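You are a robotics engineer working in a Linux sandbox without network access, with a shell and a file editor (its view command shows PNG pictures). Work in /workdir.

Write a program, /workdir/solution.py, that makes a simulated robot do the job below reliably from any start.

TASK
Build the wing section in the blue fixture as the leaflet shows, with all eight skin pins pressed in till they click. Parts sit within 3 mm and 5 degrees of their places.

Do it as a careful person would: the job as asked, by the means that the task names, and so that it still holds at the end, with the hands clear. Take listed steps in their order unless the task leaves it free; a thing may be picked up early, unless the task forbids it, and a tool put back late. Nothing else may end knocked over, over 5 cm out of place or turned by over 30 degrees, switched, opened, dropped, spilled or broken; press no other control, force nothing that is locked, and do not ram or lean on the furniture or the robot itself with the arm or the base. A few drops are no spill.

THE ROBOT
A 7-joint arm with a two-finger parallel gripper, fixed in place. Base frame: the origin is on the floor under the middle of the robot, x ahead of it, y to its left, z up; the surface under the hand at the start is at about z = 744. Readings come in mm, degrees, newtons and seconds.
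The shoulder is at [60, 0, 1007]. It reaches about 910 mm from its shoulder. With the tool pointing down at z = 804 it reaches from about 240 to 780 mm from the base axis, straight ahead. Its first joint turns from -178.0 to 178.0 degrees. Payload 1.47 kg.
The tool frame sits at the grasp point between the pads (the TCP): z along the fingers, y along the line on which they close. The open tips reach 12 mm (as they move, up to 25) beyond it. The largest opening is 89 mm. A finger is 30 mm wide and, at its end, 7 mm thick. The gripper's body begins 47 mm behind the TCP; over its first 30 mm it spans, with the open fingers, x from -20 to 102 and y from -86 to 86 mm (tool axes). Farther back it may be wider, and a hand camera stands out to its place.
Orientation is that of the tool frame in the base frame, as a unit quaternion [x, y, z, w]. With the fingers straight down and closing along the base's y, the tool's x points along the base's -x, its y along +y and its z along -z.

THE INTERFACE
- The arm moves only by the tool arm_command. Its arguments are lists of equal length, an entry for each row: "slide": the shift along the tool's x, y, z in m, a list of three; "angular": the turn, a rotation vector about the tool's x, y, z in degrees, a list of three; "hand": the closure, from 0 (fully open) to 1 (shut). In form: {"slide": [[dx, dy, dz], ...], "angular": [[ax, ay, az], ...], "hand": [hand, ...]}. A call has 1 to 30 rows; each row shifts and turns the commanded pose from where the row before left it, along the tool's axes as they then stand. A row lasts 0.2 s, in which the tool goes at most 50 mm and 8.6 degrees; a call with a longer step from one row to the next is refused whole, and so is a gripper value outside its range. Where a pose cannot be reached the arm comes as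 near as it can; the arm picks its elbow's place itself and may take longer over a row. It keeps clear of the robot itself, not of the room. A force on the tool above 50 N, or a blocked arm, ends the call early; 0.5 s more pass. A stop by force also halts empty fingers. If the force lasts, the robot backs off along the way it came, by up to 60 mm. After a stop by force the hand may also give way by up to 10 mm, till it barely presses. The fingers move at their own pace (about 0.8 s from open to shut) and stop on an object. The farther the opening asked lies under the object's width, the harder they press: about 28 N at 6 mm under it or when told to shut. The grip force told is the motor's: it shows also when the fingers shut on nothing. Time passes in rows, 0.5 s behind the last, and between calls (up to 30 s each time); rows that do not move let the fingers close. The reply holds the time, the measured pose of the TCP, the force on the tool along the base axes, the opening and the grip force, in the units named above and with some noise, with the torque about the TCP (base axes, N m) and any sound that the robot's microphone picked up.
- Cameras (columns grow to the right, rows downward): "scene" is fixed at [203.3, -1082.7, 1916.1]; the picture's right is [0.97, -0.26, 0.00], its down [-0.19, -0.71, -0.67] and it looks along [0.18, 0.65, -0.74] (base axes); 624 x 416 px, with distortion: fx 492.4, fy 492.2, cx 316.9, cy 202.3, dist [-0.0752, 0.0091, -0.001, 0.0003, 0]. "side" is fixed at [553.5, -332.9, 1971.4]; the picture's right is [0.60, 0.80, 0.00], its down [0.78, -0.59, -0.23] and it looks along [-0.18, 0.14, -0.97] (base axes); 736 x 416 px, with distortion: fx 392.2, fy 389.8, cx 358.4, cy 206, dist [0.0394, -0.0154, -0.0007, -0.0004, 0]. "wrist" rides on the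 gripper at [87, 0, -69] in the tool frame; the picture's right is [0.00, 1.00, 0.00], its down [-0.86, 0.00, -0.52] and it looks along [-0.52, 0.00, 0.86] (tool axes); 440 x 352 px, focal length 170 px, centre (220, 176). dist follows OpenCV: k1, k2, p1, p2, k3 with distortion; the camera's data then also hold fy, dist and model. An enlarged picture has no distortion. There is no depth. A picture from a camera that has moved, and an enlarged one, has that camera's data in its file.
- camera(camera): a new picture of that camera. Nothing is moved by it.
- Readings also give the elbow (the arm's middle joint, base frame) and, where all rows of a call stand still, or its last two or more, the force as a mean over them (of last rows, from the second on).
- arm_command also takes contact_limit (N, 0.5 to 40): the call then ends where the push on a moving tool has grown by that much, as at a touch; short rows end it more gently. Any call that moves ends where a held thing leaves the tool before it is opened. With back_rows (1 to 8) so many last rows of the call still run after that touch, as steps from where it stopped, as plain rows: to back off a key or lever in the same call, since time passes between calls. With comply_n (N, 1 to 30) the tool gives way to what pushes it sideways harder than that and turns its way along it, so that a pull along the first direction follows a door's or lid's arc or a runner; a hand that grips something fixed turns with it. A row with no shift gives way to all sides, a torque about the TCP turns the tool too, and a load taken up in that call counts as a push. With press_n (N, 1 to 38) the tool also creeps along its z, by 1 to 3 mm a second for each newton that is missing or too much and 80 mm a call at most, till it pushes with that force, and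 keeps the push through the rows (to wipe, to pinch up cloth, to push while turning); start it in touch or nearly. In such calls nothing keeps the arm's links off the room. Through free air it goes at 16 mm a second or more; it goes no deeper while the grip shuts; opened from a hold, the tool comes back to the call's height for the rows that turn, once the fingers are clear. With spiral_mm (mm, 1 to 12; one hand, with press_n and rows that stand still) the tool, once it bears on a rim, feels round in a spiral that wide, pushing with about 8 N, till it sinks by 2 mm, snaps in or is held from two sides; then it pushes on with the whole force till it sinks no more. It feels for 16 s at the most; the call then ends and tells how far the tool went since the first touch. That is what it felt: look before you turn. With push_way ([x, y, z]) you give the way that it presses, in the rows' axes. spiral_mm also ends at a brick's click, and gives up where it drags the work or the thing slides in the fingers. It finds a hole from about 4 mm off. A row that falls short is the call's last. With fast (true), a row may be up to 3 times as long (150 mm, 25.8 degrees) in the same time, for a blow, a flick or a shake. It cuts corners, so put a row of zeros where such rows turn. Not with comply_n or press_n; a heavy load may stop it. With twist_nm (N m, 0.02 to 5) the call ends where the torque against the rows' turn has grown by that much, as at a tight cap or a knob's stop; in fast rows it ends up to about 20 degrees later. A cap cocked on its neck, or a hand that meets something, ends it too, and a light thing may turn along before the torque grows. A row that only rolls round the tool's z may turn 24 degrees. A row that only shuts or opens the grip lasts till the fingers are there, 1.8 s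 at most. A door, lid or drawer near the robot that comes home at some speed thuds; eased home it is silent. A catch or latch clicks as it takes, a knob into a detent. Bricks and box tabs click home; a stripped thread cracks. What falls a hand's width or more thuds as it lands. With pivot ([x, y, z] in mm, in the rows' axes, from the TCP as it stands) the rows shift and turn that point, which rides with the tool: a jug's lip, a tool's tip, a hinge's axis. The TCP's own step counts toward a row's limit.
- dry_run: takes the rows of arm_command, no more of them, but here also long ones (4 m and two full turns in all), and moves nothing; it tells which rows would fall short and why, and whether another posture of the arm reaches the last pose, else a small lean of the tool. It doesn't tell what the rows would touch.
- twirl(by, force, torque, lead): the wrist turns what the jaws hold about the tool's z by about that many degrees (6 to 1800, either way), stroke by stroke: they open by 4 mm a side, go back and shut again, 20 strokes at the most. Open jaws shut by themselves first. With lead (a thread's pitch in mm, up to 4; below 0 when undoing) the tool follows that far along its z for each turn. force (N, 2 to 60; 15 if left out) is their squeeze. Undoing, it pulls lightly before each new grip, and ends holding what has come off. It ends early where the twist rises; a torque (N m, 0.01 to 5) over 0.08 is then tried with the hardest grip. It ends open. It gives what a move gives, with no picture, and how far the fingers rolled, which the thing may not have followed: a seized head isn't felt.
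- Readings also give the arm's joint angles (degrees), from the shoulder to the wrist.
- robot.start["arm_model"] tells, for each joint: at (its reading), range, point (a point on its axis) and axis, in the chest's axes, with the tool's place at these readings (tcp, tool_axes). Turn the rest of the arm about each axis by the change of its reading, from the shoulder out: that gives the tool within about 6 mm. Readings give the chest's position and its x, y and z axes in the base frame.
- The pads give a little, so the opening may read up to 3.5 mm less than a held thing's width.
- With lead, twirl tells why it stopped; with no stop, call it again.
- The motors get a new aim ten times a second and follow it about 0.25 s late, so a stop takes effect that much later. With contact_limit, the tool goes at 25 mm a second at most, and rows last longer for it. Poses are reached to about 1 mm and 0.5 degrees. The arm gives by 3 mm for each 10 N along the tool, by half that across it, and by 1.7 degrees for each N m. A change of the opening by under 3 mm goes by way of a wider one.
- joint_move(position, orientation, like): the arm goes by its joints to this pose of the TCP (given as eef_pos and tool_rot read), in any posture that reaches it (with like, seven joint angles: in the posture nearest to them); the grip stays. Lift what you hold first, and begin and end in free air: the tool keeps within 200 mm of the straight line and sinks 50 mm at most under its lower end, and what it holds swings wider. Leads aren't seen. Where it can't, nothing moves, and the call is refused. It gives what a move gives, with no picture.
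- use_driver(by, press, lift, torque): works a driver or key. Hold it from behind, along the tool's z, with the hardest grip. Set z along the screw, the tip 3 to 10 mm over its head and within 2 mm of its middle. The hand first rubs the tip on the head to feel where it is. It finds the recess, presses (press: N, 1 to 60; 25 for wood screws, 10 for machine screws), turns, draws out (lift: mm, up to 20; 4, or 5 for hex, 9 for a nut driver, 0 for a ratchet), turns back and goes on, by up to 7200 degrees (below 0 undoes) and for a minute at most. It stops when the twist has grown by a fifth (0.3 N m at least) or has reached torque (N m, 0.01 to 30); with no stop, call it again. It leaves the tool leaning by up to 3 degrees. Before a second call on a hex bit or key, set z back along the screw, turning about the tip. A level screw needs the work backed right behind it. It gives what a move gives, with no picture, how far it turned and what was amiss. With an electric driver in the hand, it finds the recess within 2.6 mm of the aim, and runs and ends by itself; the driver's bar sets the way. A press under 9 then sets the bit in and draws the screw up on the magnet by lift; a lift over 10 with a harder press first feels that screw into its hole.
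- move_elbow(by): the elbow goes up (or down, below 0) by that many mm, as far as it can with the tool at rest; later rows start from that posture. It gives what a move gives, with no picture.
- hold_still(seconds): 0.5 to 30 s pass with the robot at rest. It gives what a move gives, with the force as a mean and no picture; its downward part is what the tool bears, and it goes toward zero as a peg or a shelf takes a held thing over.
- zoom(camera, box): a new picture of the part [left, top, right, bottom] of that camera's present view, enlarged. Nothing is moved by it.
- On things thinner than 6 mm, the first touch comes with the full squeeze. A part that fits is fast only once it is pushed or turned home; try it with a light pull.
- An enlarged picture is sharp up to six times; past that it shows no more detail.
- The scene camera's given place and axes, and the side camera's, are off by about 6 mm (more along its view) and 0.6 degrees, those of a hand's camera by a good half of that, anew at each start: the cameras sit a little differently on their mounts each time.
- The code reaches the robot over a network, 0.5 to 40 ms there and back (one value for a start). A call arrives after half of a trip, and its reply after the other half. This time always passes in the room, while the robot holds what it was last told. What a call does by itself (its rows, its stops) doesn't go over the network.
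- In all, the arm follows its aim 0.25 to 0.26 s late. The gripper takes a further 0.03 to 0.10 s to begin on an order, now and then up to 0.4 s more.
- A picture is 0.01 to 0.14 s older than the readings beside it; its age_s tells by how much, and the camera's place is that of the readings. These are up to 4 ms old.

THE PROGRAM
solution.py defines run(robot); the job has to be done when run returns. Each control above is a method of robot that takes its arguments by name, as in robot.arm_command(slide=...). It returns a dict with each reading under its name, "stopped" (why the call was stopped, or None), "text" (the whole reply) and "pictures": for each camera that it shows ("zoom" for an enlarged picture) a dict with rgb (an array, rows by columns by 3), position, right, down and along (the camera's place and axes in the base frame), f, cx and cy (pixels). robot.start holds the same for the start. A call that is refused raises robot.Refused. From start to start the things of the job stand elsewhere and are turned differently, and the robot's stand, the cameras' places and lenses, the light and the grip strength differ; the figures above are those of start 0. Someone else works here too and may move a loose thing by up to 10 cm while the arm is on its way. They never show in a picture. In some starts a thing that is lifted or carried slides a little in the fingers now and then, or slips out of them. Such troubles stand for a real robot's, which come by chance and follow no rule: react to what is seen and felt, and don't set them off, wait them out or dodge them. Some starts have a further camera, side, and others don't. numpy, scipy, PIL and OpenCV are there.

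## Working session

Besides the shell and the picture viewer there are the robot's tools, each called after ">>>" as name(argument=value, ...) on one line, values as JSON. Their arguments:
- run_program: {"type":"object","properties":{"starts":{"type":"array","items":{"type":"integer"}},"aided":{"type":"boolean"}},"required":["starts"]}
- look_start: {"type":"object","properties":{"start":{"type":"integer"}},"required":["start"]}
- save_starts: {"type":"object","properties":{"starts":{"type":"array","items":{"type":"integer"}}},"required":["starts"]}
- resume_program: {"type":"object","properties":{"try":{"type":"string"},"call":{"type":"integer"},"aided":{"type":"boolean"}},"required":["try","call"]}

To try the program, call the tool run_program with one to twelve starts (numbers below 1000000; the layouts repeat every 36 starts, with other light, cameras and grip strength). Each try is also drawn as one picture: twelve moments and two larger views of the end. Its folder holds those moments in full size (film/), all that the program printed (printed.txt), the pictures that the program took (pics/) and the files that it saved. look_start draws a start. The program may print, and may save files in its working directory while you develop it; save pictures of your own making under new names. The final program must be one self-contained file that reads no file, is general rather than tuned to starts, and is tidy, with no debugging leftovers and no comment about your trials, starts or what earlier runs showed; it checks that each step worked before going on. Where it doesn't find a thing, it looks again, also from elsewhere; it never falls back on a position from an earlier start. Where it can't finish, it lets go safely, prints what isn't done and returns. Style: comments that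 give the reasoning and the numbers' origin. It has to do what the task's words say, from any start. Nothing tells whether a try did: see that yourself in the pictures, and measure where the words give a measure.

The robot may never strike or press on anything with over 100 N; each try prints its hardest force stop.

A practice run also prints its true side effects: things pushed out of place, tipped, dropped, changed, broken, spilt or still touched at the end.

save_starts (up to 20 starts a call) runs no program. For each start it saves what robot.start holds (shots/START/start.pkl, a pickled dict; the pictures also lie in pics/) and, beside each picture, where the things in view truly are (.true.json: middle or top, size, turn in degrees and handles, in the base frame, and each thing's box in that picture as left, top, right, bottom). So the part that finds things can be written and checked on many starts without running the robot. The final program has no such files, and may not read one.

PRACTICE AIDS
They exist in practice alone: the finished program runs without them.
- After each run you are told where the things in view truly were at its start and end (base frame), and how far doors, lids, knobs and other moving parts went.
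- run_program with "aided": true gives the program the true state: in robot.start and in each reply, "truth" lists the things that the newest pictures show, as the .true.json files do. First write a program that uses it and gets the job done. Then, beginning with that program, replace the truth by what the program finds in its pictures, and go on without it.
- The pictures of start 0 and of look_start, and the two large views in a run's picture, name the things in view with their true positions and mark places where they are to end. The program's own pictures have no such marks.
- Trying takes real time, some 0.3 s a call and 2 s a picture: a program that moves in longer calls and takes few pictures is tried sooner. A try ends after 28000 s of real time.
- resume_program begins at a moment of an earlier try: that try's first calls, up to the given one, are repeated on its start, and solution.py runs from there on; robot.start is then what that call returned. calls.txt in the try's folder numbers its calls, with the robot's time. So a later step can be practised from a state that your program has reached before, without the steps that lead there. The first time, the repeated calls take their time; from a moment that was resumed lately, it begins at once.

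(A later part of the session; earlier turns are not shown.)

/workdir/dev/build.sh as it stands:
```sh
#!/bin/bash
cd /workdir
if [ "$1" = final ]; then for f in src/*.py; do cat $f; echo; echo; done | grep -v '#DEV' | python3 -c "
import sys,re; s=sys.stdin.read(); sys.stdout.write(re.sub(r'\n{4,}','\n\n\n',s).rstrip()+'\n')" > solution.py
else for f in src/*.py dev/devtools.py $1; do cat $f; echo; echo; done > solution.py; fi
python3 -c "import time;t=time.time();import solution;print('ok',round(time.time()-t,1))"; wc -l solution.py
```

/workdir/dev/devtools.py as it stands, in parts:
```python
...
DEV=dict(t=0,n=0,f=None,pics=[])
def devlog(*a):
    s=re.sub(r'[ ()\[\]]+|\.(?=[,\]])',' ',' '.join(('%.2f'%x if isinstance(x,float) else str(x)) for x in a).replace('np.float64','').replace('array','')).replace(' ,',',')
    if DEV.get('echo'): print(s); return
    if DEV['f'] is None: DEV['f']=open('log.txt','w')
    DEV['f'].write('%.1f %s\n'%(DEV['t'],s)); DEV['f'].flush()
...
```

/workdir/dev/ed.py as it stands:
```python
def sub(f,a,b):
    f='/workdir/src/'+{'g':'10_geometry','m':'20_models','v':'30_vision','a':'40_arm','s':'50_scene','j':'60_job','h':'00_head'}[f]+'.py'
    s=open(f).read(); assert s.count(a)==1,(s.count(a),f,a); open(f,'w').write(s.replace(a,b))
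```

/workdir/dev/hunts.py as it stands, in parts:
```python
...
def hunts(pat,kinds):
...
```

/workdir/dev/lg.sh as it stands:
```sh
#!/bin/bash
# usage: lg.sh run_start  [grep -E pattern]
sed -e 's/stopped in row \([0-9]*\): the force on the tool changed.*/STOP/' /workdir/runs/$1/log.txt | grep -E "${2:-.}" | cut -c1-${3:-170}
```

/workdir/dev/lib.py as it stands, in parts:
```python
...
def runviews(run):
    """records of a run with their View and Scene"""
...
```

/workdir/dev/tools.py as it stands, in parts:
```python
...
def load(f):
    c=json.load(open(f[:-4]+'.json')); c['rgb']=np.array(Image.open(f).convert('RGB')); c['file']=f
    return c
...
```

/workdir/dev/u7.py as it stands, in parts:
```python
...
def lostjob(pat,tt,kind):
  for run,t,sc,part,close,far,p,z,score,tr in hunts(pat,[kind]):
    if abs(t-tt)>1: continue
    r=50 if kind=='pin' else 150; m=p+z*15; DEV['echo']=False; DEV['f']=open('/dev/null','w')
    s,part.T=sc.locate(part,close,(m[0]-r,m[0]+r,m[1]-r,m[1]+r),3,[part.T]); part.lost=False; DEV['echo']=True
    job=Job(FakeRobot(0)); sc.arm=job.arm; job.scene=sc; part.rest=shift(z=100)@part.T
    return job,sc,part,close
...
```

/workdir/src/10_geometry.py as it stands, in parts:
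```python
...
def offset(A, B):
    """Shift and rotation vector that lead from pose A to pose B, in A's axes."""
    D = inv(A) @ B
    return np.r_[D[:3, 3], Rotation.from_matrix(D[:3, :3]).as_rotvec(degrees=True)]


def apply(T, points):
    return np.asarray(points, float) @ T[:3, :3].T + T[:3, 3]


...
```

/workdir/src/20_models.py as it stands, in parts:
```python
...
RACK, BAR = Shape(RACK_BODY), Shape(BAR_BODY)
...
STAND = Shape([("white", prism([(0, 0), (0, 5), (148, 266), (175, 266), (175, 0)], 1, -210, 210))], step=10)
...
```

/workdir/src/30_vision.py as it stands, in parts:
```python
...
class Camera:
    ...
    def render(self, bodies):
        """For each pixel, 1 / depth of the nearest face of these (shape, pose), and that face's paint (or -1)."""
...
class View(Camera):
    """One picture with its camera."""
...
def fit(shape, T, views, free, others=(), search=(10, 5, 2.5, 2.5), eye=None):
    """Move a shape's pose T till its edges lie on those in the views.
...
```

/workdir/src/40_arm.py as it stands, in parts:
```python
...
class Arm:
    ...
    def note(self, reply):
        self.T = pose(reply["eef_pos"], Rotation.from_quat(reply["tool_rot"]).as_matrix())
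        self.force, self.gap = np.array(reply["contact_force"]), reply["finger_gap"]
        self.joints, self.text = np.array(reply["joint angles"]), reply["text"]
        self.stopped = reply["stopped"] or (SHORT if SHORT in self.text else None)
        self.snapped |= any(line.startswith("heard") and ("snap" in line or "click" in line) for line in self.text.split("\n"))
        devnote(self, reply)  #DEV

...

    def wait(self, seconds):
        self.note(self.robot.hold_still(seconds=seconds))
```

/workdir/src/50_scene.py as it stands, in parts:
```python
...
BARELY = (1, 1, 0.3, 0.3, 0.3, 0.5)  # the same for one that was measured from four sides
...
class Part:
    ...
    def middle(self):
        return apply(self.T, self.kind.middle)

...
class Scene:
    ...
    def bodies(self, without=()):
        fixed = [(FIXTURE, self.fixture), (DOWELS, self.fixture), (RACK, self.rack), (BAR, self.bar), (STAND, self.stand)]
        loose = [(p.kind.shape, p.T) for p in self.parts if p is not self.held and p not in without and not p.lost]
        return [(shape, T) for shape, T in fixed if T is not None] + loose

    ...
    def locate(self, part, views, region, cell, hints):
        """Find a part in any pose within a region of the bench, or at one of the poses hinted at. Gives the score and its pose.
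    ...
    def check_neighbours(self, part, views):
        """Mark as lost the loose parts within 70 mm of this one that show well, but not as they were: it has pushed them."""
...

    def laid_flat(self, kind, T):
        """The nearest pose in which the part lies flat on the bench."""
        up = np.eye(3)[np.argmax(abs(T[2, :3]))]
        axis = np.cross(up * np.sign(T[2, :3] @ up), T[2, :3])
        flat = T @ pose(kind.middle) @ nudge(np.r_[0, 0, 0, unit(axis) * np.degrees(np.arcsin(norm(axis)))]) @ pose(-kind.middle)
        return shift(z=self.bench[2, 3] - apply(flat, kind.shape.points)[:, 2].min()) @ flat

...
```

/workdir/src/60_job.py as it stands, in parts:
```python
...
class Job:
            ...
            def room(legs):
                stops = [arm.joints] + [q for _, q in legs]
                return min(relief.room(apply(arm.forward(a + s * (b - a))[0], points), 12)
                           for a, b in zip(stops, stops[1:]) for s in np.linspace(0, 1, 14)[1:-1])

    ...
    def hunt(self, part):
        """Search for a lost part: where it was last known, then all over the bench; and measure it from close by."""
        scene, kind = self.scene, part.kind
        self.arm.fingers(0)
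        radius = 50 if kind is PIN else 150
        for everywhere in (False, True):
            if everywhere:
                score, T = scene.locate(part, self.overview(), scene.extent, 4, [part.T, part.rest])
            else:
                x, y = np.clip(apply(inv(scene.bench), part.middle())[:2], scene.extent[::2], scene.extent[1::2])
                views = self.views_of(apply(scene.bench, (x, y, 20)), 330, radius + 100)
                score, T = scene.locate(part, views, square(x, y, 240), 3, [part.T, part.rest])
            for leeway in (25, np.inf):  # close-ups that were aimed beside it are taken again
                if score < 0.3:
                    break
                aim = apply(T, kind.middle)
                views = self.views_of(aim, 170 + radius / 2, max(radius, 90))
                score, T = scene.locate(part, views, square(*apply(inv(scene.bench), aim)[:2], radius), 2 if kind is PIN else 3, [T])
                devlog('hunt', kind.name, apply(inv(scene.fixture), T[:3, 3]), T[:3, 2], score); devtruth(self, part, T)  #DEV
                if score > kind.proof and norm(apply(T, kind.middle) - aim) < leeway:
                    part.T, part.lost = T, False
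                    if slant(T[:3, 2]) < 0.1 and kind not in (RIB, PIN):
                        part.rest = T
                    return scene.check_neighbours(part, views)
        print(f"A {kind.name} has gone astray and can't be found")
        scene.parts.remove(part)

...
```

View /workdir/runs/026_start288/film.png

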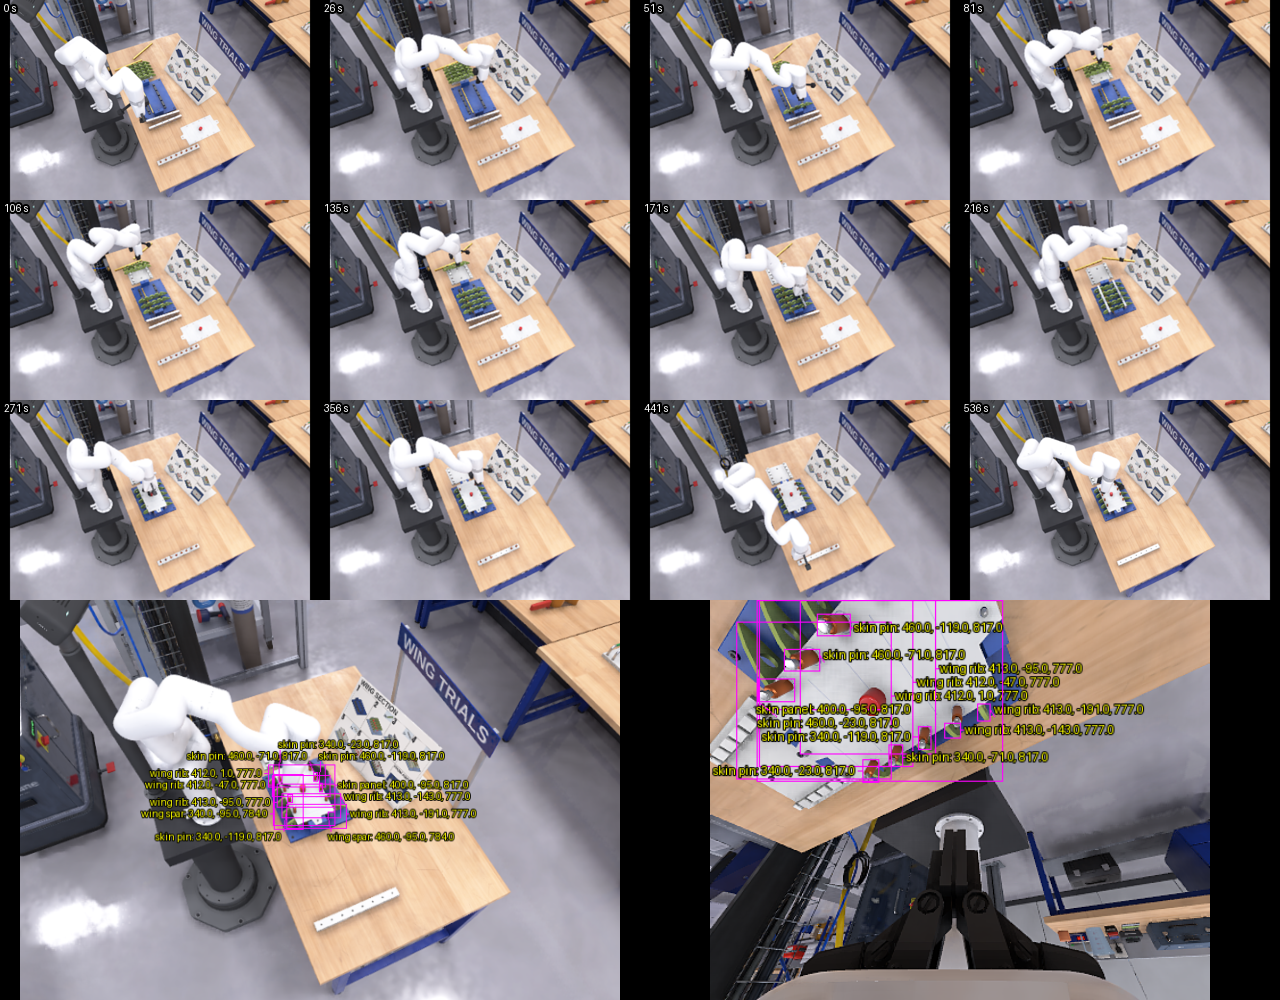

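```bash
cd /workdir && ls runs/027_start326/film runs/027_start326/pics | head -40 | tr '\n' ' '; echo; ls runs/027_start326/pics | grep -v zoom | head; cat dev/v6.py | head -30; sed -n 1,60p dev/hunts.py
```

```text
runs/027_start326/film: 00_0s.png 01_26s.png 02_51s.png 03_82s.png 04_107s.png 05_139s.png 06_174s.png 07_219s.png 08_274s.png 09_358s.png 10_443s.png 11_529s.png  runs/027_start326/pics: 000_scene.json 000_scene.png 000_side.json 000_side.png 000_wrist.json 000_wrist.png 004_wrist.json 004_wrist.png 006_wrist.json 006_wrist.png 007_zoom.json 007_zoom.png 009_wrist.json 009_wrist.png 010_zoom.json 010_zoom.png 013_wrist.json 013_wrist.png 014_zoom.json 014_zoom.png 016_wrist.json 016_wrist.png 017_zoom.json 017_zoom.png 020_zoom.json 
000_scene.json
000_scene.png
000_side.json
000_side.png
000_wrist.json
000_wrist.png
004_wrist.json
004_wrist.png
006_wrist.json
006_wrist.png
exec(open('dev/u7.py').read().rsplit("if __name__",1)[0])
def at(pat,tt):
    R=runviews(pat); k=max(j for j in range(len(R)) if R[j]['t']<=tt+.06); job,sc=rjob(pat,min(k+1,len(R)-1)); F=inv(sc.fixture)
    part=[p for p in sc.parts if p.kind is SPAR and p.seat is None and slant(p.T[:3,2])>20][0]; part.rest=shift(z=100)@part.T; DEV['echo']=True
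    return job,sc,part,F
if __name__=='__main__':
  for pat,tt in (('031_start365',275.7),('031_start379',233.0),('030_start341',251.2)):
    job,sc,part,F=at(pat,tt); relief=sc.relief(sc.bench,700,[part]); tg=job.targets(part,job.open_seats(SPAR)[0]); print(pat)
    for g in list(islice(job.grasps([part],SPAR.handles),2)):
        body=np.vstack([SPAR.shape.points,hand_points(g.grip.T,g.opening)])
        for path,out in islice(job.places_for(g),10):
            T=path[-1]@g.grip.T; now,part.T=part.T,out; w=job.plan({part:tg}); part.T=now
            print('  ',apply(F,out[:3,3]).round(),relief.room(apply(path[-1],SPAR.shape.points),8).round(1),relief.room(apply(path[-1],body),0).round(1),job.arm.reaches(T),job.arm.reaches(shift(z=100)@T),bool(w))
  job,sc,part,F=at('031_start378',345.2)
  part.T=sc.fixture@pose((157.6,6.6,-6.4),(F@part.T)[:3,:3])
  print([(g.grip.T[:3,3].round(),g.grip.drag) for g in job.grasps([part],SPAR.handles+SPAR.grips)]); P=list(job.grasps([part],pokes(part))); print(len(P),[(round(g.grip.way),round(g.cost)) for g in P]); print(len(list(job.moves(part))))
  relief=sc.relief(sc.bench,700,[part]); print(relief.room(apply(part.T,SPAR.shape.points),0))
exec(open('dev/t5.py').read().split("if __name__")[0])
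CEN={'rib':(11.3,0,25),'spar':(0,0,18),'stringer':(0,0,0),'skin':(0,0,14.5),'pin':(0,0,11.5)}
def hunts(pat,kinds):
    for f in sorted(glob.glob(f'runs/{pat}*/log.txt')):
        run=f.split('/')[1]; L=[l.split() for l in open(f)]; R=None; n=0
        for i,l in enumerate(L[:-1]):
            if l[1]=='hunt' and l[2] in kinds and n<5:
                n+=1; R=R or runviews(run); t=float(l[0]); k=max(j for j in range(len(R)) if R[j]['t']<=t+.06)
                sc=rscene(R[k]); sc.extent=(-202,380,-612,582); x0,x1,y0,y1=sc.extent; far=2000
                sc.beyond=Shape([(None, box(*sides, -1, 0)) for sides in ((-far, x0 + 8, -far, far), (x1 - 8, far, -far, far),(-far, far, -far, y0 + 8), (-far, far, y1 - 8, far))])
                p=np.array(l[3:6],float); z=np.array(l[6:9],float); tr=L[i+1][2:] if L[i+1][1]=='truth-est' else None
                # the lost part: the one that changes in the next record
                nxt=R[min(k+1,len(R)-1)]['parts']; ch=[j for j,(a,b) in enumerate(zip(R[k]['parts'],nxt)) if a[0]==l[2] and not np.allclose(a[1],b[1])]
                if not ch: ch=[max((j for j,a in enumerate(R[k]['parts']) if a[0]==l[2] and not a[2]),key=lambda j:R[k]['parts'][j][1][2,3])]
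                part=sc.parts[ch[0]]; part.lost=True; sc.held=None
                yield run,t,sc,part,[rview(r) for r in R[k-3:k+1]],[rview(r) for r in R[k-7:k-3]],p,z,float(l[9]),tr
if __name__=='__main__':
    ims=[]
    for run,t,sc,part,close,far,p,z,score,tr in hunts(sys.argv[1],sys.argv[2].split(',')):
        DEV['echo']=len(sys.argv)>3; DEV['f']=open('/dev/null','w'); kind=part.kind; r=50 if kind is PIN else 150
        m=p+z*(18 if kind is SPAR else 12); t0=time.time()
        s,T=sc.locate(part,close,(m[0]-r,m[0]+r,m[1]-r,m[1]+r),2 if kind is PIN else 3,[part.T])
        print(run,t,kind.name,'old',p.round(),z.round(1),score,'truth',tr and ' '.join(tr),'| new',apply(inv(sc.fixture),T[:3,3]).round(),T[:3,2].round(2),round(s,2),'%.1fs'%(time.time()-t0),flush=True)
```

```bash
cd /workdir && export OMP_NUM_THREADS=1 OPENBLAS_NUM_THREADS=1 && cat > dev/w1.py <<'E'
exec(open('dev/u7.py').read().rsplit("if __name__",1)[0])
import json
for d in sorted(glob.glob('runs/0*/views.pkl')):
    run=d.split('/')[1]
    try: R=runviews(run)
    except Exception as e: continue
    r=R[-1]
    fs=sorted(glob.glob(f'runs/{run}/film/*.png'))
    if len(fs)<2 or r.get('stand') is None or not glob.glob(f'runs/{run}/pics/000_scene.json'): continue
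    A,B=[cv2.imread(f) for f in (fs[0],fs[-1])]
    j=json.load(open(f'runs/{run}/pics/000_scene.json')); S=cv2.imread(f'runs/{run}/pics/000_scene.png')
    if A.shape!=S.shape: A,B=[cv2.resize(x,S.shape[1::-1]) for x in (A,B)]
    j['rgb']=S[...,::-1]; v=View(j); out=[]
    for name,shape in (('stand',STAND),('rack',RACK),('bar',BAR)):
        if r[name] is None: continue
        m=(v.render([(shape,r[name])])[0]>0).astype(np.uint8); m=cv2.dilate(m,np.ones((5,5)))
        ga,gb=[cv2.cvtColor(x,cv2.COLOR_BGR2GRAY) for x in (A,B)]
        p=cv2.goodFeaturesToTrack(ga,60,0.02,3,mask=m)
        if p is None: continue
        q,st,err=cv2.calcOpticalFlowPyrLK(ga,gb,p,None,winSize=(15,15),maxLevel=3)
        out.append((name,np.median((q-p)[:,0],0).round(1)))
    if any(abs(o[1]).max()>1.0 for o in out if o[0]!='rack'): print(run,A.shape,out)
E
python3 dev/w1.py 2>&1 | tail -30
```

```text
025_start198 (416, 624, 3) [('stand', array([-26.8,   0.9], dtype=float32)), ('rack', array([34.1, 47. ], dtype=float32)), ('bar', array([-32.8, -25.6], dtype=float32))]
025_start199 (416, 624, 3) [('stand', array([ 0. , -0.6], dtype=float32)), ('rack', array([117.3, -28. ], dtype=float32)), ('bar', array([-56.6,   6.2], dtype=float32))]
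025_start221 (416, 624, 3) [('stand', array([0. , 0.1], dtype=float32)), ('rack', array([35.5, 54. ], dtype=float32)), ('bar', array([-142.9,  -24.9], dtype=float32))]
025_start226 (416, 624, 3) [('stand', array([-0., -0.], dtype=float32)), ('rack', array([-62.9, -11.8], dtype=float32)), ('bar', array([10. ,  0.3], dtype=float32))]
027_start300 (416, 624, 3) [('stand', array([ 0., -0.], dtype=float32)), ('rack', array([44.7, 50.4], dtype=float32)), ('bar', array([-129.5,  -65.8], dtype=float32))]
027_start301 (416, 624, 3) [('stand', array([0., 0.], dtype=float32)), ('rack', array([ 258. , -147.2], dtype=float32)), ('bar', array([-79.6,  29.5], dtype=float32))]
027_start302 (416, 624, 3) [('stand', array([-0.,  0.], dtype=float32)), ('rack', array([ 5. , 43.6], dtype=float32)), ('bar', array([-11.4,  -4.5], dtype=float32))]
027_start303 (416, 624, 3) [('stand', array([ 0., -0.], dtype=float32)), ('rack', array([ 89.7, -21.9], dtype=float32)), ('bar', array([-28.1,  80.7], dtype=float32))]
027_start304 (416, 624, 3) [('stand', array([ 6.4, 12.6], dtype=float32)), ('rack', array([61.7, 50.7], dtype=float32)), ('bar', array([-164.8,  -52. ], dtype=float32))]
027_start305 (416, 624, 3) [('stand', array([-0., -0.], dtype=float32)), ('rack', array([-81.4,  54. ], dtype=float32)), ('bar', array([ -0.1, -22.8], dtype=float32))]
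027_start306 (416, 624, 3) [('stand', array([ 0., -0.], dtype=float32)), ('rack', array([-70.2,  53. ], dtype=float32)), ('bar', array([15.1, -0.1], dtype=float32))]
027_start307 (416, 624, 3) [('stand', array([0., 0.], dtype=float32)), ('rack', array([116.9, -19.5], dtype=float32)), ('bar', array([-55.7, -21.4], dtype=float32))]
027_start326 (416, 624, 3) [('stand', array([-0.1,  0. ], dtype=float32)), ('rack', array([18.9, 49.3], dtype=float32)), ('bar', array([-123.9,  -82.8], dtype=float32))]
027_start327 (416, 624, 3) [('stand', array([0., 0.], dtype=float32)), ('rack', array([108.2, -35.8], dtype=float32)), ('bar', array([-62.9,  35.1], dtype=float32))]
028_start303 (416, 624, 3) [('stand', array([0., 0.], dtype=float32)), ('rack', array([ 90.7, -22.6], dtype=float32)), ('bar', array([-30.6,  76.8], dtype=float32))]
029_start328 (416, 624, 3) [('stand', array([ -0. , -73.7], dtype=float32)), ('rack', array([ 59.7, -39.4], dtype=float32)), ('bar', array([-0. , -6.6], dtype=float32))]
029_start332 (416, 624, 3) [('stand', array([ 0., -0.], dtype=float32)), ('rack', array([ -7.9, -40.6], dtype=float32)), ('bar', array([ 0.1, -7.9], dtype=float32))]
029_start334 (416, 624, 3) [('stand', array([ 13.9, -40.9], dtype=float32)), ('rack', array([46.2, 43.4], dtype=float32)), ('bar', array([-0., -0.], dtype=float32))]
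029_start335 (416, 624, 3) [('stand', array([0., 0.], dtype=float32)), ('rack', array([ 30.4, -59.6], dtype=float32)), ('bar', array([-6.1,  4. ], dtype=float32))]
030_start336 (416, 624, 3) [('stand', array([-10.1, -11.7], dtype=float32)), ('rack', array([28.1, 20.6], dtype=float32)), ('bar', array([-5.5, -5.8], dtype=float32))]
030_start337 (416, 624, 3) [('stand', array([-1.7, -0.5], dtype=float32)), ('rack', array([ 86.3, -42.7], dtype=float32)), ('bar', array([-45.9,  49.1], dtype=float32))]
030_start338 (416, 624, 3) [('stand', array([-0.,  0.], dtype=float32)), ('rack', array([19.6, 64.2], dtype=float32)), ('bar', array([-10.6, -24.4], dtype=float32))]
030_start339 (416, 624, 3) [('stand', array([0., 0.], dtype=float32)), ('rack', array([108.8, -30.4], dtype=float32)), ('bar', array([-33.6,  -5. ], dtype=float32))]
030_start342 (416, 624, 3) [('stand', array([ 1.8, -0.3], dtype=float32)), ('rack', array([32.9, 17.9], dtype=float32)), ('bar', array([0. , 0.1], dtype=float32))]
030_start361 (416, 624, 3) [('stand', array([-40.8, -22.9], dtype=float32)), ('rack', array([ 2.4, 67.9], dtype=float32)), ('bar', array([ 0. , -0.1], dtype=float32))]
031_start366 (416, 624, 3) [('stand', array([0., 0.], dtype=float32)), ('rack', array([ 53.5, -39.6], dtype=float32)), ('bar', array([-21.2, -10.4], dtype=float32))]
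031_start378 (416, 624, 3) [('stand', array([-0., -0.], dtype=float32)), ('rack', array([-51.7, -31. ], dtype=float32)), ('bar', array([7.7, 4.8], dtype=float32))]
032_start407 (416, 624, 3) [('stand', array([ -2.1, -33.7], dtype=float32)), ('rack', array([45.9, 20.6], dtype=float32)), ('bar', array([0., 0.], dtype=float32))]
032_start413 (416, 624, 3) [('stand', array([-0., -0.], dtype=float32)), ('rack', array([ 14.5, -17.3], dtype=float32)), ('bar', array([-23.5,   8.4], dtype=float32))]
032_start414 (416, 624, 3) [('stand', array([-0., -0.], dtype=float32)), ('rack', array([-29.2, -42.4], dtype=float32)), ('bar', array([ 4.5, -0. ], dtype=float32))]
```

```bash
cd /workdir && export OMP_NUM_THREADS=1 OPENBLAS_NUM_THREADS=1 && cat > dev/w1.py <<'E'
exec(open('dev/u7.py').read().rsplit("if __name__",1)[0])
import json
n=0
for d in sorted(glob.glob('runs/0*/views.pkl')):
    run=d.split('/')[1]
    try: R=runviews(run)
    except Exception as e: continue
    r=R[-1]
    fs=sorted(glob.glob(f'runs/{run}/film/*.png'))
    if len(fs)<6 or r.get('stand') is None or not glob.glob(f'runs/{run}/pics/000_scene.json'): continue
    G=[cv2.imread(f,0).astype(np.float32) for f in fs]; G=[cv2.GaussianBlur(g,(0,0),.7)-cv2.GaussianBlur(g,(0,0),2) for g in G]
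    j=json.load(open(f'runs/{run}/pics/000_scene.json')); S=cv2.imread(f'runs/{run}/pics/000_scene.png')
    j['rgb']=S[...,::-1]; v=View(j); out=[]; n+=1
    for name,shape in (('stand',STAND),('bar',BAR)):
        if r[name] is None: continue
        m=cv2.dilate((v.render([(shape,r[name])])[0]>0).astype(np.uint8),np.ones((5,5)))>0
        if m.sum()<50: continue
        c=np.array([[np.corrcoef(G[i][m],g[m])[0,1] for g in G[-3:]] for i in (0,1,2)])
        if c.max()<0.6: print(run,name,c.max().round(2),[round(np.corrcoef(G[0][m],g[m])[0,1],1) for g in G])
print(n)
E
python3 dev/w1.py 2>&1 | sed 's/np.float64//g' | tail -30
```

```text
Traceback (most recent call last):
  File "/workdir/dev/w1.py", line 18, in <module>
    c=np.array([[np.corrcoef(G[i][m],g[m])[0,1] for g in G[-3:]] for i in (0,1,2)])
                             ~~~~^^^
IndexError: boolean index did not match indexed array along axis 0; size of axis is 400 but size of corresponding boolean axis is 416
```

```bash
cd /workdir && export OMP_NUM_THREADS=1 OPENBLAS_NUM_THREADS=1 && python3 -c "
import cv2,glob
for r in ('027_start326','032_start407','026_start288'):
    print([cv2.imread(f).shape for f in sorted(glob.glob(f'runs/{r}/film/*'))[:2]], cv2.imread(f'runs/{r}/pics/000_scene.png').shape)
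"
python3 - <<'E'
import cv2,glob,numpy as np
r='032_start407'
fs=sorted(glob.glob(f'runs/{r}/film/*')); print(fs)
ims=[cv2.imread(fs[0]),cv2.imread(fs[-1]),cv2.imread(f'runs/{r}/pics/000_scene.png')]
h=max(i.shape[0] for i in ims)
cv2.imwrite('pics/s1.png',np.hstack([np.pad(i,((0,h-i.shape[0]),(0,0),(0,0))) for i in ims]))
E
```

```text
[(400, 640, 3), (400, 640, 3)] (416, 624, 3)
[(400, 640, 3), (400, 640, 3)] (416, 624, 3)
[(400, 640, 3), (400, 640, 3)] (416, 624, 3)
['runs/032_start407/film/00_0s.png', 'runs/032_start407/film/01_17s.png', 'runs/032_start407/film/02_38s.png', 'runs/032_start407/film/03_63s.png', 'runs/032_start407/film/04_80s.png', 'runs/032_start407/film/05_97s.png', 'runs/032_start407/film/06_116s.png', 'runs/032_start407/film/07_137s.png', 'runs/032_start407/film/08_164s.png', 'runs/032_start407/film/09_206s.png', 'runs/032_start407/film/10_244s.png', 'runs/032_start407/film/11_282s.png']
```

View /workdir/pics/s1.png

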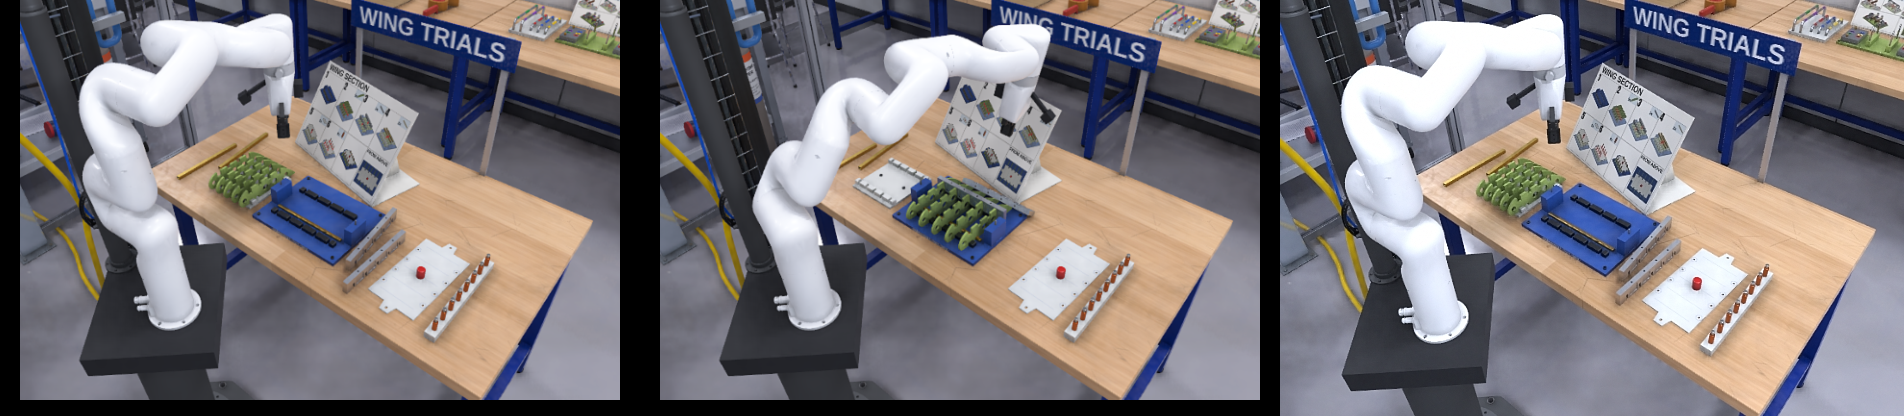

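```bash
cd /workdir && export OMP_NUM_THREADS=1 OPENBLAS_NUM_THREADS=1 && python3 - <<'E'
import cv2,glob,numpy as np
r='032_start407'
fs=sorted(glob.glob(f'runs/{r}/film/*'))
ims=[cv2.resize(cv2.imread(f)[50:260,270:440],None,fx=2.6,fy=2.6,interpolation=cv2.INTER_CUBIC) for f in (fs[0],fs[8],fs[10],fs[11])]
cv2.imwrite('pics/s1.png',np.hstack(ims))
E
dev/lg.sh 032_start407 "DROP|hunt|plan spar|ASIDE|SETBACK|STOP" 200 | tail -20; cat runs/032_start407/printed.txt | tail -5
```

```text
154.7 plan spar -36. -230. -12  grip 24. 0. 35  z 0. -0. -1  w 14 roll 0 slant 0 open 28 cost 0.52
173.1 DROP tail
178.3 SETBACK the spar slipped out of the fingers
208.3 hunt spar 155.88 -36.13 -6.47 -0.57 -0.56 0.6 0.87
208.3 plan spar 26. -175. -12  grip 24. 0. 44  z 0. -0. -1  w 14 roll 0 slant 0 open 24 cost 1.91
273.1 hunt spar 156.52 -35.69 -6.13 -0.56 -0.56 0.61 0.87
    grasp = self.choose(wanted, seat)
  File "solution.py", line 1607, in choose
    raise GiveUp(f"there is no way to take the next {kind.name}")
<run_path>.GiveUp: there is no way to take the next spar
Not in place: 1 x spar, 2 x stringer, 1 x skin, 8 x pin
```

View /workdir/pics/s1.png

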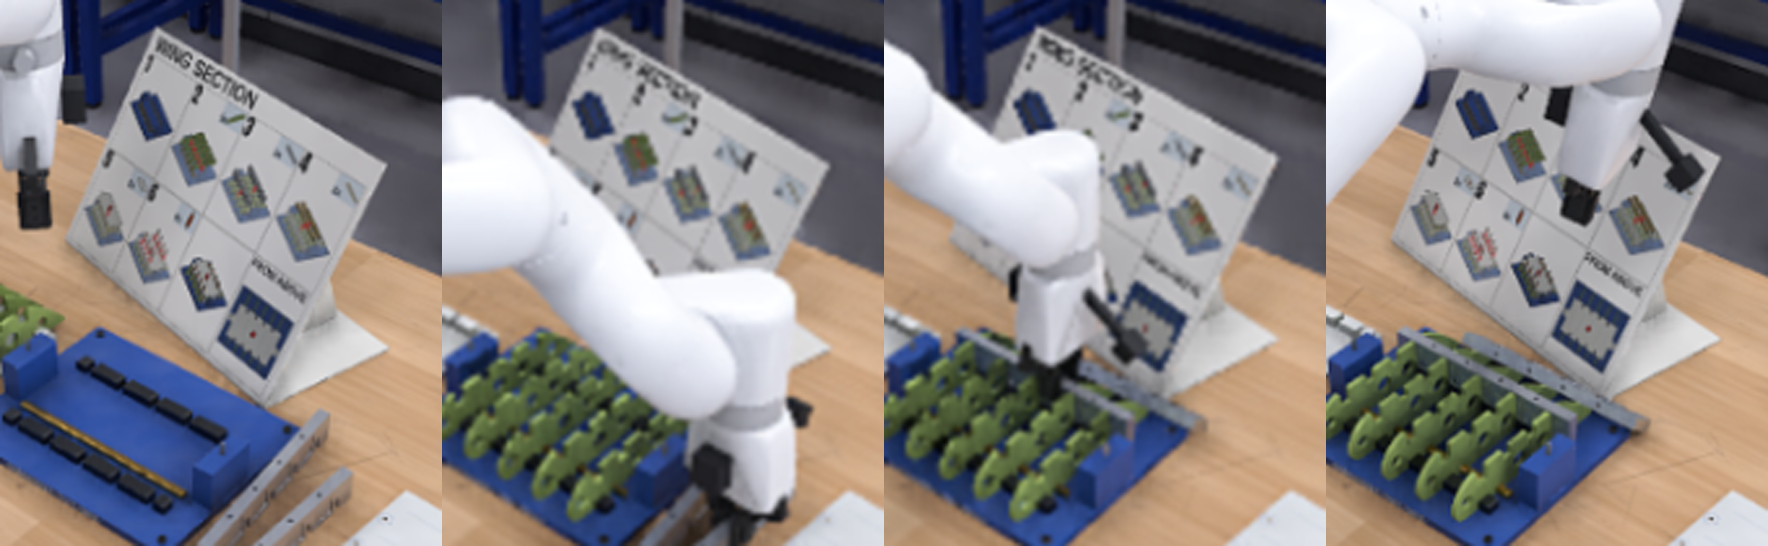

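```bash
cd /workdir && export OMP_NUM_THREADS=1 OPENBLAS_NUM_THREADS=1 && cat > dev/w2.py <<'E'
exec(open('dev/u7.py').read().rsplit("if __name__",1)[0])
DEV['f']=open('/dev/null','w')
for pat in ('029','030','031','032'):
  for run,t,sc,part,close,far,p,z,score,tr in hunts(pat,['spar','rib','stringer','pin']):
    if sc.stand is None: continue
    x=apply(inv(sc.stand)@sc.fixture,p)
    if abs(x[0])>80 or abs(x[1])>330: continue
    r=150; m=p+z*15
    s,part.T=sc.locate(part,close,(m[0]-r,m[0]+r,m[1]-r,m[1]+r),3,[part.T]); part.lost=False
    others=[b for b in sc.bodies() if b[0] is not STAND]; out=[]
    for V in (close,far,close+far):
        T,s1,_=fit(STAND,sc.stand,V,(10,3,.3,.1,.1,3),others,(16,8,4,2.5,2.5)); s0=fit(STAND,sc.stand,V,BARELY,others,(2.5,2.5))[1]
        out.append((offset(sc.stand,T)[[0,1,5]].round(1),round(s0,2),round(s1,2)))
    print(run,t,x.round(),*out,flush=True)
E
timeout 550 python3 dev/w2.py 2>&1 | sed 's/np.float64//g;s/array//g' | tail -40
```

```text
 blob 189. -80. -5  -1. -0.01 0.02 0.73
 blob 189. -80. -5  -1. -0.01 0.02 0.73
 blob 188. -61. -5  -1. -0.01 0.03 0.68
 blob 188. -61. -5  -1. -0.01 0.03 0.68
 blob 188. -61. -5  -1. -0.01 0.03 0.68
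 blob 188. -50. -6  -1. -0.01 0.05 0.67
 blob 188. -44. -6  -1. -0.01 0.04 0.68
 blob 188. -32. -5  -1. -0.01 0.01 0.83
 blob 188. -32. -5  -1. -0.01 0.01 0.83
 blob 188. -32. -5  -1. -0.01 0.01 0.83
 blob 188. -32. -5  -1. -0.01 0.01 0.82
 blob 188. -13. -6  -1. -0.01 0.05 0.62
 blob 188. -2. -5  -1. -0.01 0.02 0.63
 blob 188. -2. -5  -1. -0.01 0.02 0.63
 blob 188. -2. -6  -1. -0.01 0.04 0.62
 blob 188. 16. -5  -1. -0.01 0.02 0.67
 blob 188. 16. -5  -1. -0.01 0.02 0.66
 blob 188. 16. -5  -1. -0.01 0.01 0.67
 blob 187. 28. -6  -1. -0.01 0.05 0.55
 blob 188. -32. -5  -1. -0.01 0.01 0.83
 blob 188. -32. -5  -1. -0.01 0.02 0.83
 blob 176. -32. -26  -0.49 -0. 0.87 0.66
 blob 168. -34. -25  -0.13 0.06 0.99 0.59
 blob 170. -33. -24  0.07 0.06 1. 0.55
 blob 167. -32. -28  0.41 0. 0.91 0.60
 blob 153. -32. -5  0.97 0.01 0.26 0.67
 blob 152. -32. -5  1. 0.01 -0.02 0.74
 blob 152. -32. -5  1. 0.01 -0.02 0.74
 blob 152. -32. -5  1. 0.01 -0.02 0.75
 blob 152. -32. -4  1. 0.01 -0.02 0.75
 blob 157. -32. 7  0.69 0. -0.72 0.65
 blob 166. -32. 13  0.1 -0.06 -0.99 0.57
 blob 170. -32. 6  -0.01 -0.03 -1. 0.56
 blob 182. -32. 4  -0.3 -0. -0.95 0.65
 blob 188. -32. -5  -1. -0.01 -0. 0.83
 blob 188. -32. -5  -1. -0.01 0.01 0.83
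 flat 0.83 0.83 -1. -0.01 -0. 
 blob 152. -32. -5  1. 0.01 -0.02 0.74
 flat 0.74 0.74 1. 0.01 -0.02 
032_start415 196.2 [ -49. -116.    6.] (([ 1.7, -2.8, -0. ]), (0.76), (0.79)) (([ 1.9, -3.3, -0.1]), (0.75), (0.81)) (([ 1.6, -3. , -0.1]), (0.76), (0.79))
```

```bash
cd /workdir && export OMP_NUM_THREADS=1 OPENBLAS_NUM_THREADS=1 && sed -i "s/^DEV\['f'\]=open('\/dev\/null','w')/devlog=lambda *a: None/" dev/w2.py && sed -i "s/^devlog=lambda \*a: None/devlog=lambda *a: None\nimport solution; solution.devlog=devlog/" dev/w2.py && timeout 550 python3 dev/w2.py 2>&1 | grep '^0' | sed 's/np.float64//g;s/array//g;s/[()]//g' | tail -50
```

```text
030_start342 193.5 [ -55. -105.   13.] [-0.2,  1.9, -0.2], 0.61, 0.64 [ 0.2, -1. ,  0.1], 0.68, 0.69 [-0.1,  1.9, -0.3], 0.63, 0.62
030_start342 246.9 [ -54. -106.   12.] [-0.2,  2.5, -0.1], 0.62, 0.62 [-0.9,  3.2, -0.4], 0.62, 0.65 [-0.2,  2.7, -0.2], 0.62, 0.62
031_start362 191.8 [-57.  -8.  13.] [ 2.6,  0.3, -0. ], 0.6, 0.8 [4. , 4.9, 0.2], 0.65, 0.75 [ 2.8, -0.6, -0. ], 0.63, 0.71
031_start362 233.0 [-55.  51.  13.] [2.6, 4.3, 0.1], 0.62, 0.76 [2. , 1. , 0.6], 0.68, 0.69 [2.7, 3.2, 0.5], 0.63, 0.67
031_start362 275.0 [-30.  35.  13.] [1.4, 2. , 0.5], 0.67, 0.67 [2.6, 3.6, 0.1], 0.72, 0.71 [1.9, 2.9, 0.2], 0.69, 0.71
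031_start363 220.5 [-10. -57.   7.] [ 4. ,  0.6, -0.1], 0.53, 0.78 [ 3.9, -0.2, -0. ], 0.55, 0.85 [ 3.8,  0.1, -0. ], 0.54, 0.83
031_start363 274.3 [-10. -57.   7.] [ 4. , -0.1, -0.1], 0.56, 0.8 [ 3.6, -0.1, -0. ], 0.74, 0.85 [ 3.7, -0.1, -0. ], 0.6, 0.84
031_start363 320.9 [-9. 85.  7.] [ 4. , -0.4, -0. ], 0.57, 0.84 [ 3.8, -0.3, -0.1], 0.66, 0.87 [ 3.8, -0.2, -0.1], 0.59, 0.88
031_start363 364.5 [ -8. 185.   7.] [ 3.8, -0.2, -0. ], 0.58, 0.84 [ 3.9, -0. , -0. ], 0.7, 0.81 [ 3.8, -0.1, -0. ], 0.59, 0.84
031_start365 190.0 [-53.  35.  16.] [-2.6,  0.4,  0.1], 0.7, 0.63 [-1.7,  3.8, -0.1], 0.63, 0.73 [-2. ,  3.7,  0. ], 0.64, 0.69
031_start365 235.6 [-65. 129.  16.] [2.8, 3.9, 1.5], 0.71, 0.64 [0.7, 4.1, 0.8], 0.63, 0.68 [0.3, 5.1, 0.8], 0.65, 0.66
031_start365 275.7 [-37. 119.  16.] [1.7, 4.9, 1.3], 0.7, 0.68 [-1.4,  6.4, -0.1], 0.67, 0.71 [-1.6,  6.4,  0.1], 0.69, 0.68
031_start373 188.4 [-66. -83.   3.] [ 0.3, -1.8, -0.1], 0.79, 0.82 [ 0. , -1.4,  0. ], 0.82, 0.82 [ 0.1, -1.9,  0. ], 0.8, 0.82
031_start373 242.5 [-66. -83.   3.] [ 0.4, -1.9, -0. ], 0.78, 0.8 [ 0. , -1.9,  0.1], 0.8, 0.82 [ 0.3, -1.9,  0. ], 0.79, 0.81
031_start373 282.7 [-68. -21.   3.] [ 0.3, -0.3, -0. ], 0.79, 0.8 [ 0.4, -2. ,  0. ], 0.9, 0.9 [ 0.2, -2.2,  0. ], 0.83, 0.84
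031_start373 328.1 [-62. -51.   3.] [ 0.1, -1.6,  0. ], 0.78, 0.79 [ 0., -2., -0.], 0.81, 0.84 [ 0.1, -2. ,  0. ], 0.8, 0.81
031_start374 201.1 [-53. -55.  15.] [-4.4, -2.6,  0.1], 0.72, 0.63 [-0. ,  3.9,  0.8], 0.73, 0.64 [-0.2,  3.7,  0.6], 0.67, 0.62
031_start378 264.3 [-37. -63.   7.] [ 0.7, -4.3,  0. ], 0.73, 0.75 [ 1.5, -3.8, -0. ], 0.71, 0.73 [ 0.9, -4.1,  0. ], 0.72, 0.74
031_start378 345.2 [-35. -62.   7.] [ 0.7, -3.8,  0. ], 0.74, 0.75 [ 1.1, -2.9, -0.2], 0.77, 0.78 [ 0.8, -3.2, -0. ], 0.71, 0.75
031_start379 191.1 [-53. -50.   4.] [ 0.5, -2.8, -0. ], 0.8, 0.83 [ 0.3, -2.7,  0. ], 0.88, 0.9 [ 0.4, -2.9,  0. ], 0.85, 0.86
031_start379 233.0 [-40.  77.   4.] [ 0.3, -2.3, -0. ], 0.79, 0.87 [ 0.7, -3.1, -0. ], 0.92, 0.93 [ 0.4, -2.9, -0. ], 0.86, 0.89
032_start396 251.8 [-64.  20.   7.] [-1.8, -0. , -0. ], 0.69, 0.8 [-1.6,  0.4,  0. ], 0.78, 0.79 [-1.8, -0. ,  0. ], 0.8, 0.81
032_start396 297.5 [-42. 118.   7.] [-1.9, -0.1, -0. ], 0.65, 0.86 [-1.5, -0.4, -0. ], 0.84, 0.82 [-1.8, -0.1, -0. ], 0.87, 0.84
032_start396 336.4 [-13. 195.   7.] [-1.7, -0.1,  0. ], 0.71, 0.84 [-1.7,  0. , -0. ], 0.84, 0.84 [-1.8,  0. ,  0. ], 0.85, 0.84
032_start403 224.5 [-29. -44.   8.] [-3.1, -1.5, -0. ], 0.59, 0.73 [-2.9, -1.8,  0. ], 0.7, 0.71 [-2.9, -1.4, -0.1], 0.66, 0.71
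032_start403 269.3 [-31. -74.   8.] [-2.8, -2. ,  0. ], 0.59, 0.71 [-2.9, -1.1, -0.2], 0.61, 0.71 [-2.9, -1.3, -0.1], 0.59, 0.72
032_start403 312.6 [ -35. -102.    8.] [-3.2, -1.8,  0. ], 0.55, 0.75 [-3.1, -1.1, -0. ], 0.61, 0.73 [-3. , -1.3,  0. ], 0.55, 0.71
032_start405 198.6 [-33.  18.  11.] [ 2. , -0.3, -0. ], 0.69, 0.77 [3.5, 5.4, 0.2], 0.64, 0.73 [2.4, 3.5, 0.1], 0.67, 0.71
032_start405 241.4 [-43. -40.  11.] [ 2.5,  3.1, -0.3], 0.68, 0.66 [ 3.1,  3.9, -0.1], 0.66, 0.69 [ 2.8,  3.5, -0.2], 0.65, 0.67
032_start405 286.4 [-42. -39.  11.] [ 2.1,  3.3, -0.1], 0.68, 0.65 [ 2.8,  2.9, -0.2], 0.63, 0.69 [ 2.7,  3.4, -0.1], 0.63, 0.69
032_start407 208.3 [   2. -157.    3.] [8.6, 0.4, 2.4], 0.41, 0.8 [9.2, 0.2, 2.4], 0.47, 0.85 [8.9, 0.4, 2.4], 0.43, 0.8
032_start407 273.1 [   2. -156.    4.] [8.9, 0.4, 2.4], 0.4, 0.75 [9. , 0.4, 2.4], 0.48, 0.83 [8.9, 0.4, 2.4], 0.44, 0.79
032_start413 249.6 [-53.  30.   4.] [-2.9,  0.7,  0.1], 0.63, 0.81 [-3. ,  2.9,  0.1], 0.7, 0.89 [-3. ,  2.9,  0. ], 0.65, 0.86
032_start413 293.4 [-80. -58.   4.] [-2.7, -0.1,  0.1], 0.62, 0.73 [-2.7,  1.8,  0.1], 0.9, 0.89 [-2.7,  1.6,  0.1], 0.69, 0.82
032_start413 338.0 [-76. -88.   4.] [-3.1,  1.1,  0.3], 0.6, 0.7 [-3. ,  1.5,  0.1], 0.87, 0.89 [-3. ,  1.3,  0.1], 0.76, 0.81
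032_start415 196.2 [ -49. -116.    6.] [ 1.7, -2.8, -0. ], 0.76, 0.79 [ 1.9, -3.3, -0.1], 0.75, 0.81 [ 1.6, -3. , -0.1], 0.76, 0.79
```

```bash
cd /workdir && export OMP_NUM_THREADS=1 OPENBLAS_NUM_THREADS=1 && cp -r src old/src_1815 && python3 - <<'E'
exec(open('dev/ed.py').read())
sub('s','''    def laid_flat(self, kind, T):''','''    def check_stand(self, part, views):
        """The leaflet's stand is loose too: measure it afresh if the part has fallen near its front edge."""
        if self.stand is not None and np.all(abs(apply(inv(self.stand), part.middle())[:2]) < (100, 330)):
            rest = [body for body in self.bodies() if body[0] is not STAND]
            T, score, _ = fit(STAND, self.stand, views, (10, 3, 0.3, 0.1, 0.1, 3), rest, (16, 8, 4, 2.5, 2.5))
            devlog('stand', offset(self.stand, T), score)  #DEV
            if score > 0.7:
                self.stand = T

    def laid_flat(self, kind, T):''')
sub('j','''                    return scene.check_neighbours(part, views)''','''                    scene.check_neighbours(part, views)
                    scene.check_stand(part, views)
                    return''')
sub('a','''    def wait(self, seconds):
        self.note(self.robot.hold_still(seconds=seconds))''','''    def wait(self, seconds):  #DEV
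        self.note(self.robot.hold_still(seconds=seconds))  #DEV''')
E
dev/build.sh && cat > dev/w3.py <<'E'
exec(open('dev/u7.py').read().rsplit("if __name__",1)[0])
job,sc,part,close=lostjob('032_start407',273.1,'spar'); sc.check_stand(part,close)
relief=sc.relief(sc.bench,700,[part]); print(relief.room(apply(part.T,SPAR.shape.points),0))
t=time.time(); sim(job,SPAR); print(time.time()-t)
E
python3 dev/w3.py 2>&1 | tail
```

```text
ok 0.3
2009 solution.py
stand 8.89 0.42 -0.2 0.05 0.02 2.45 0.75
-0.6436351934072491
 3.0 ASIDE spar 157. -36. -6  grip -141. -15. 14  z 0. 0.8 -0.6 w 0 roll 0 slant 0 open 0 cost 12.60 drag 157. -6. -6  
 0.8 plan spar 157. -6. -6  grip 30. 0. 44  z -0.3 -0. -1. w 14 roll 40 slant 20 open 62 cost 15.14
done
3.819413900375366
```

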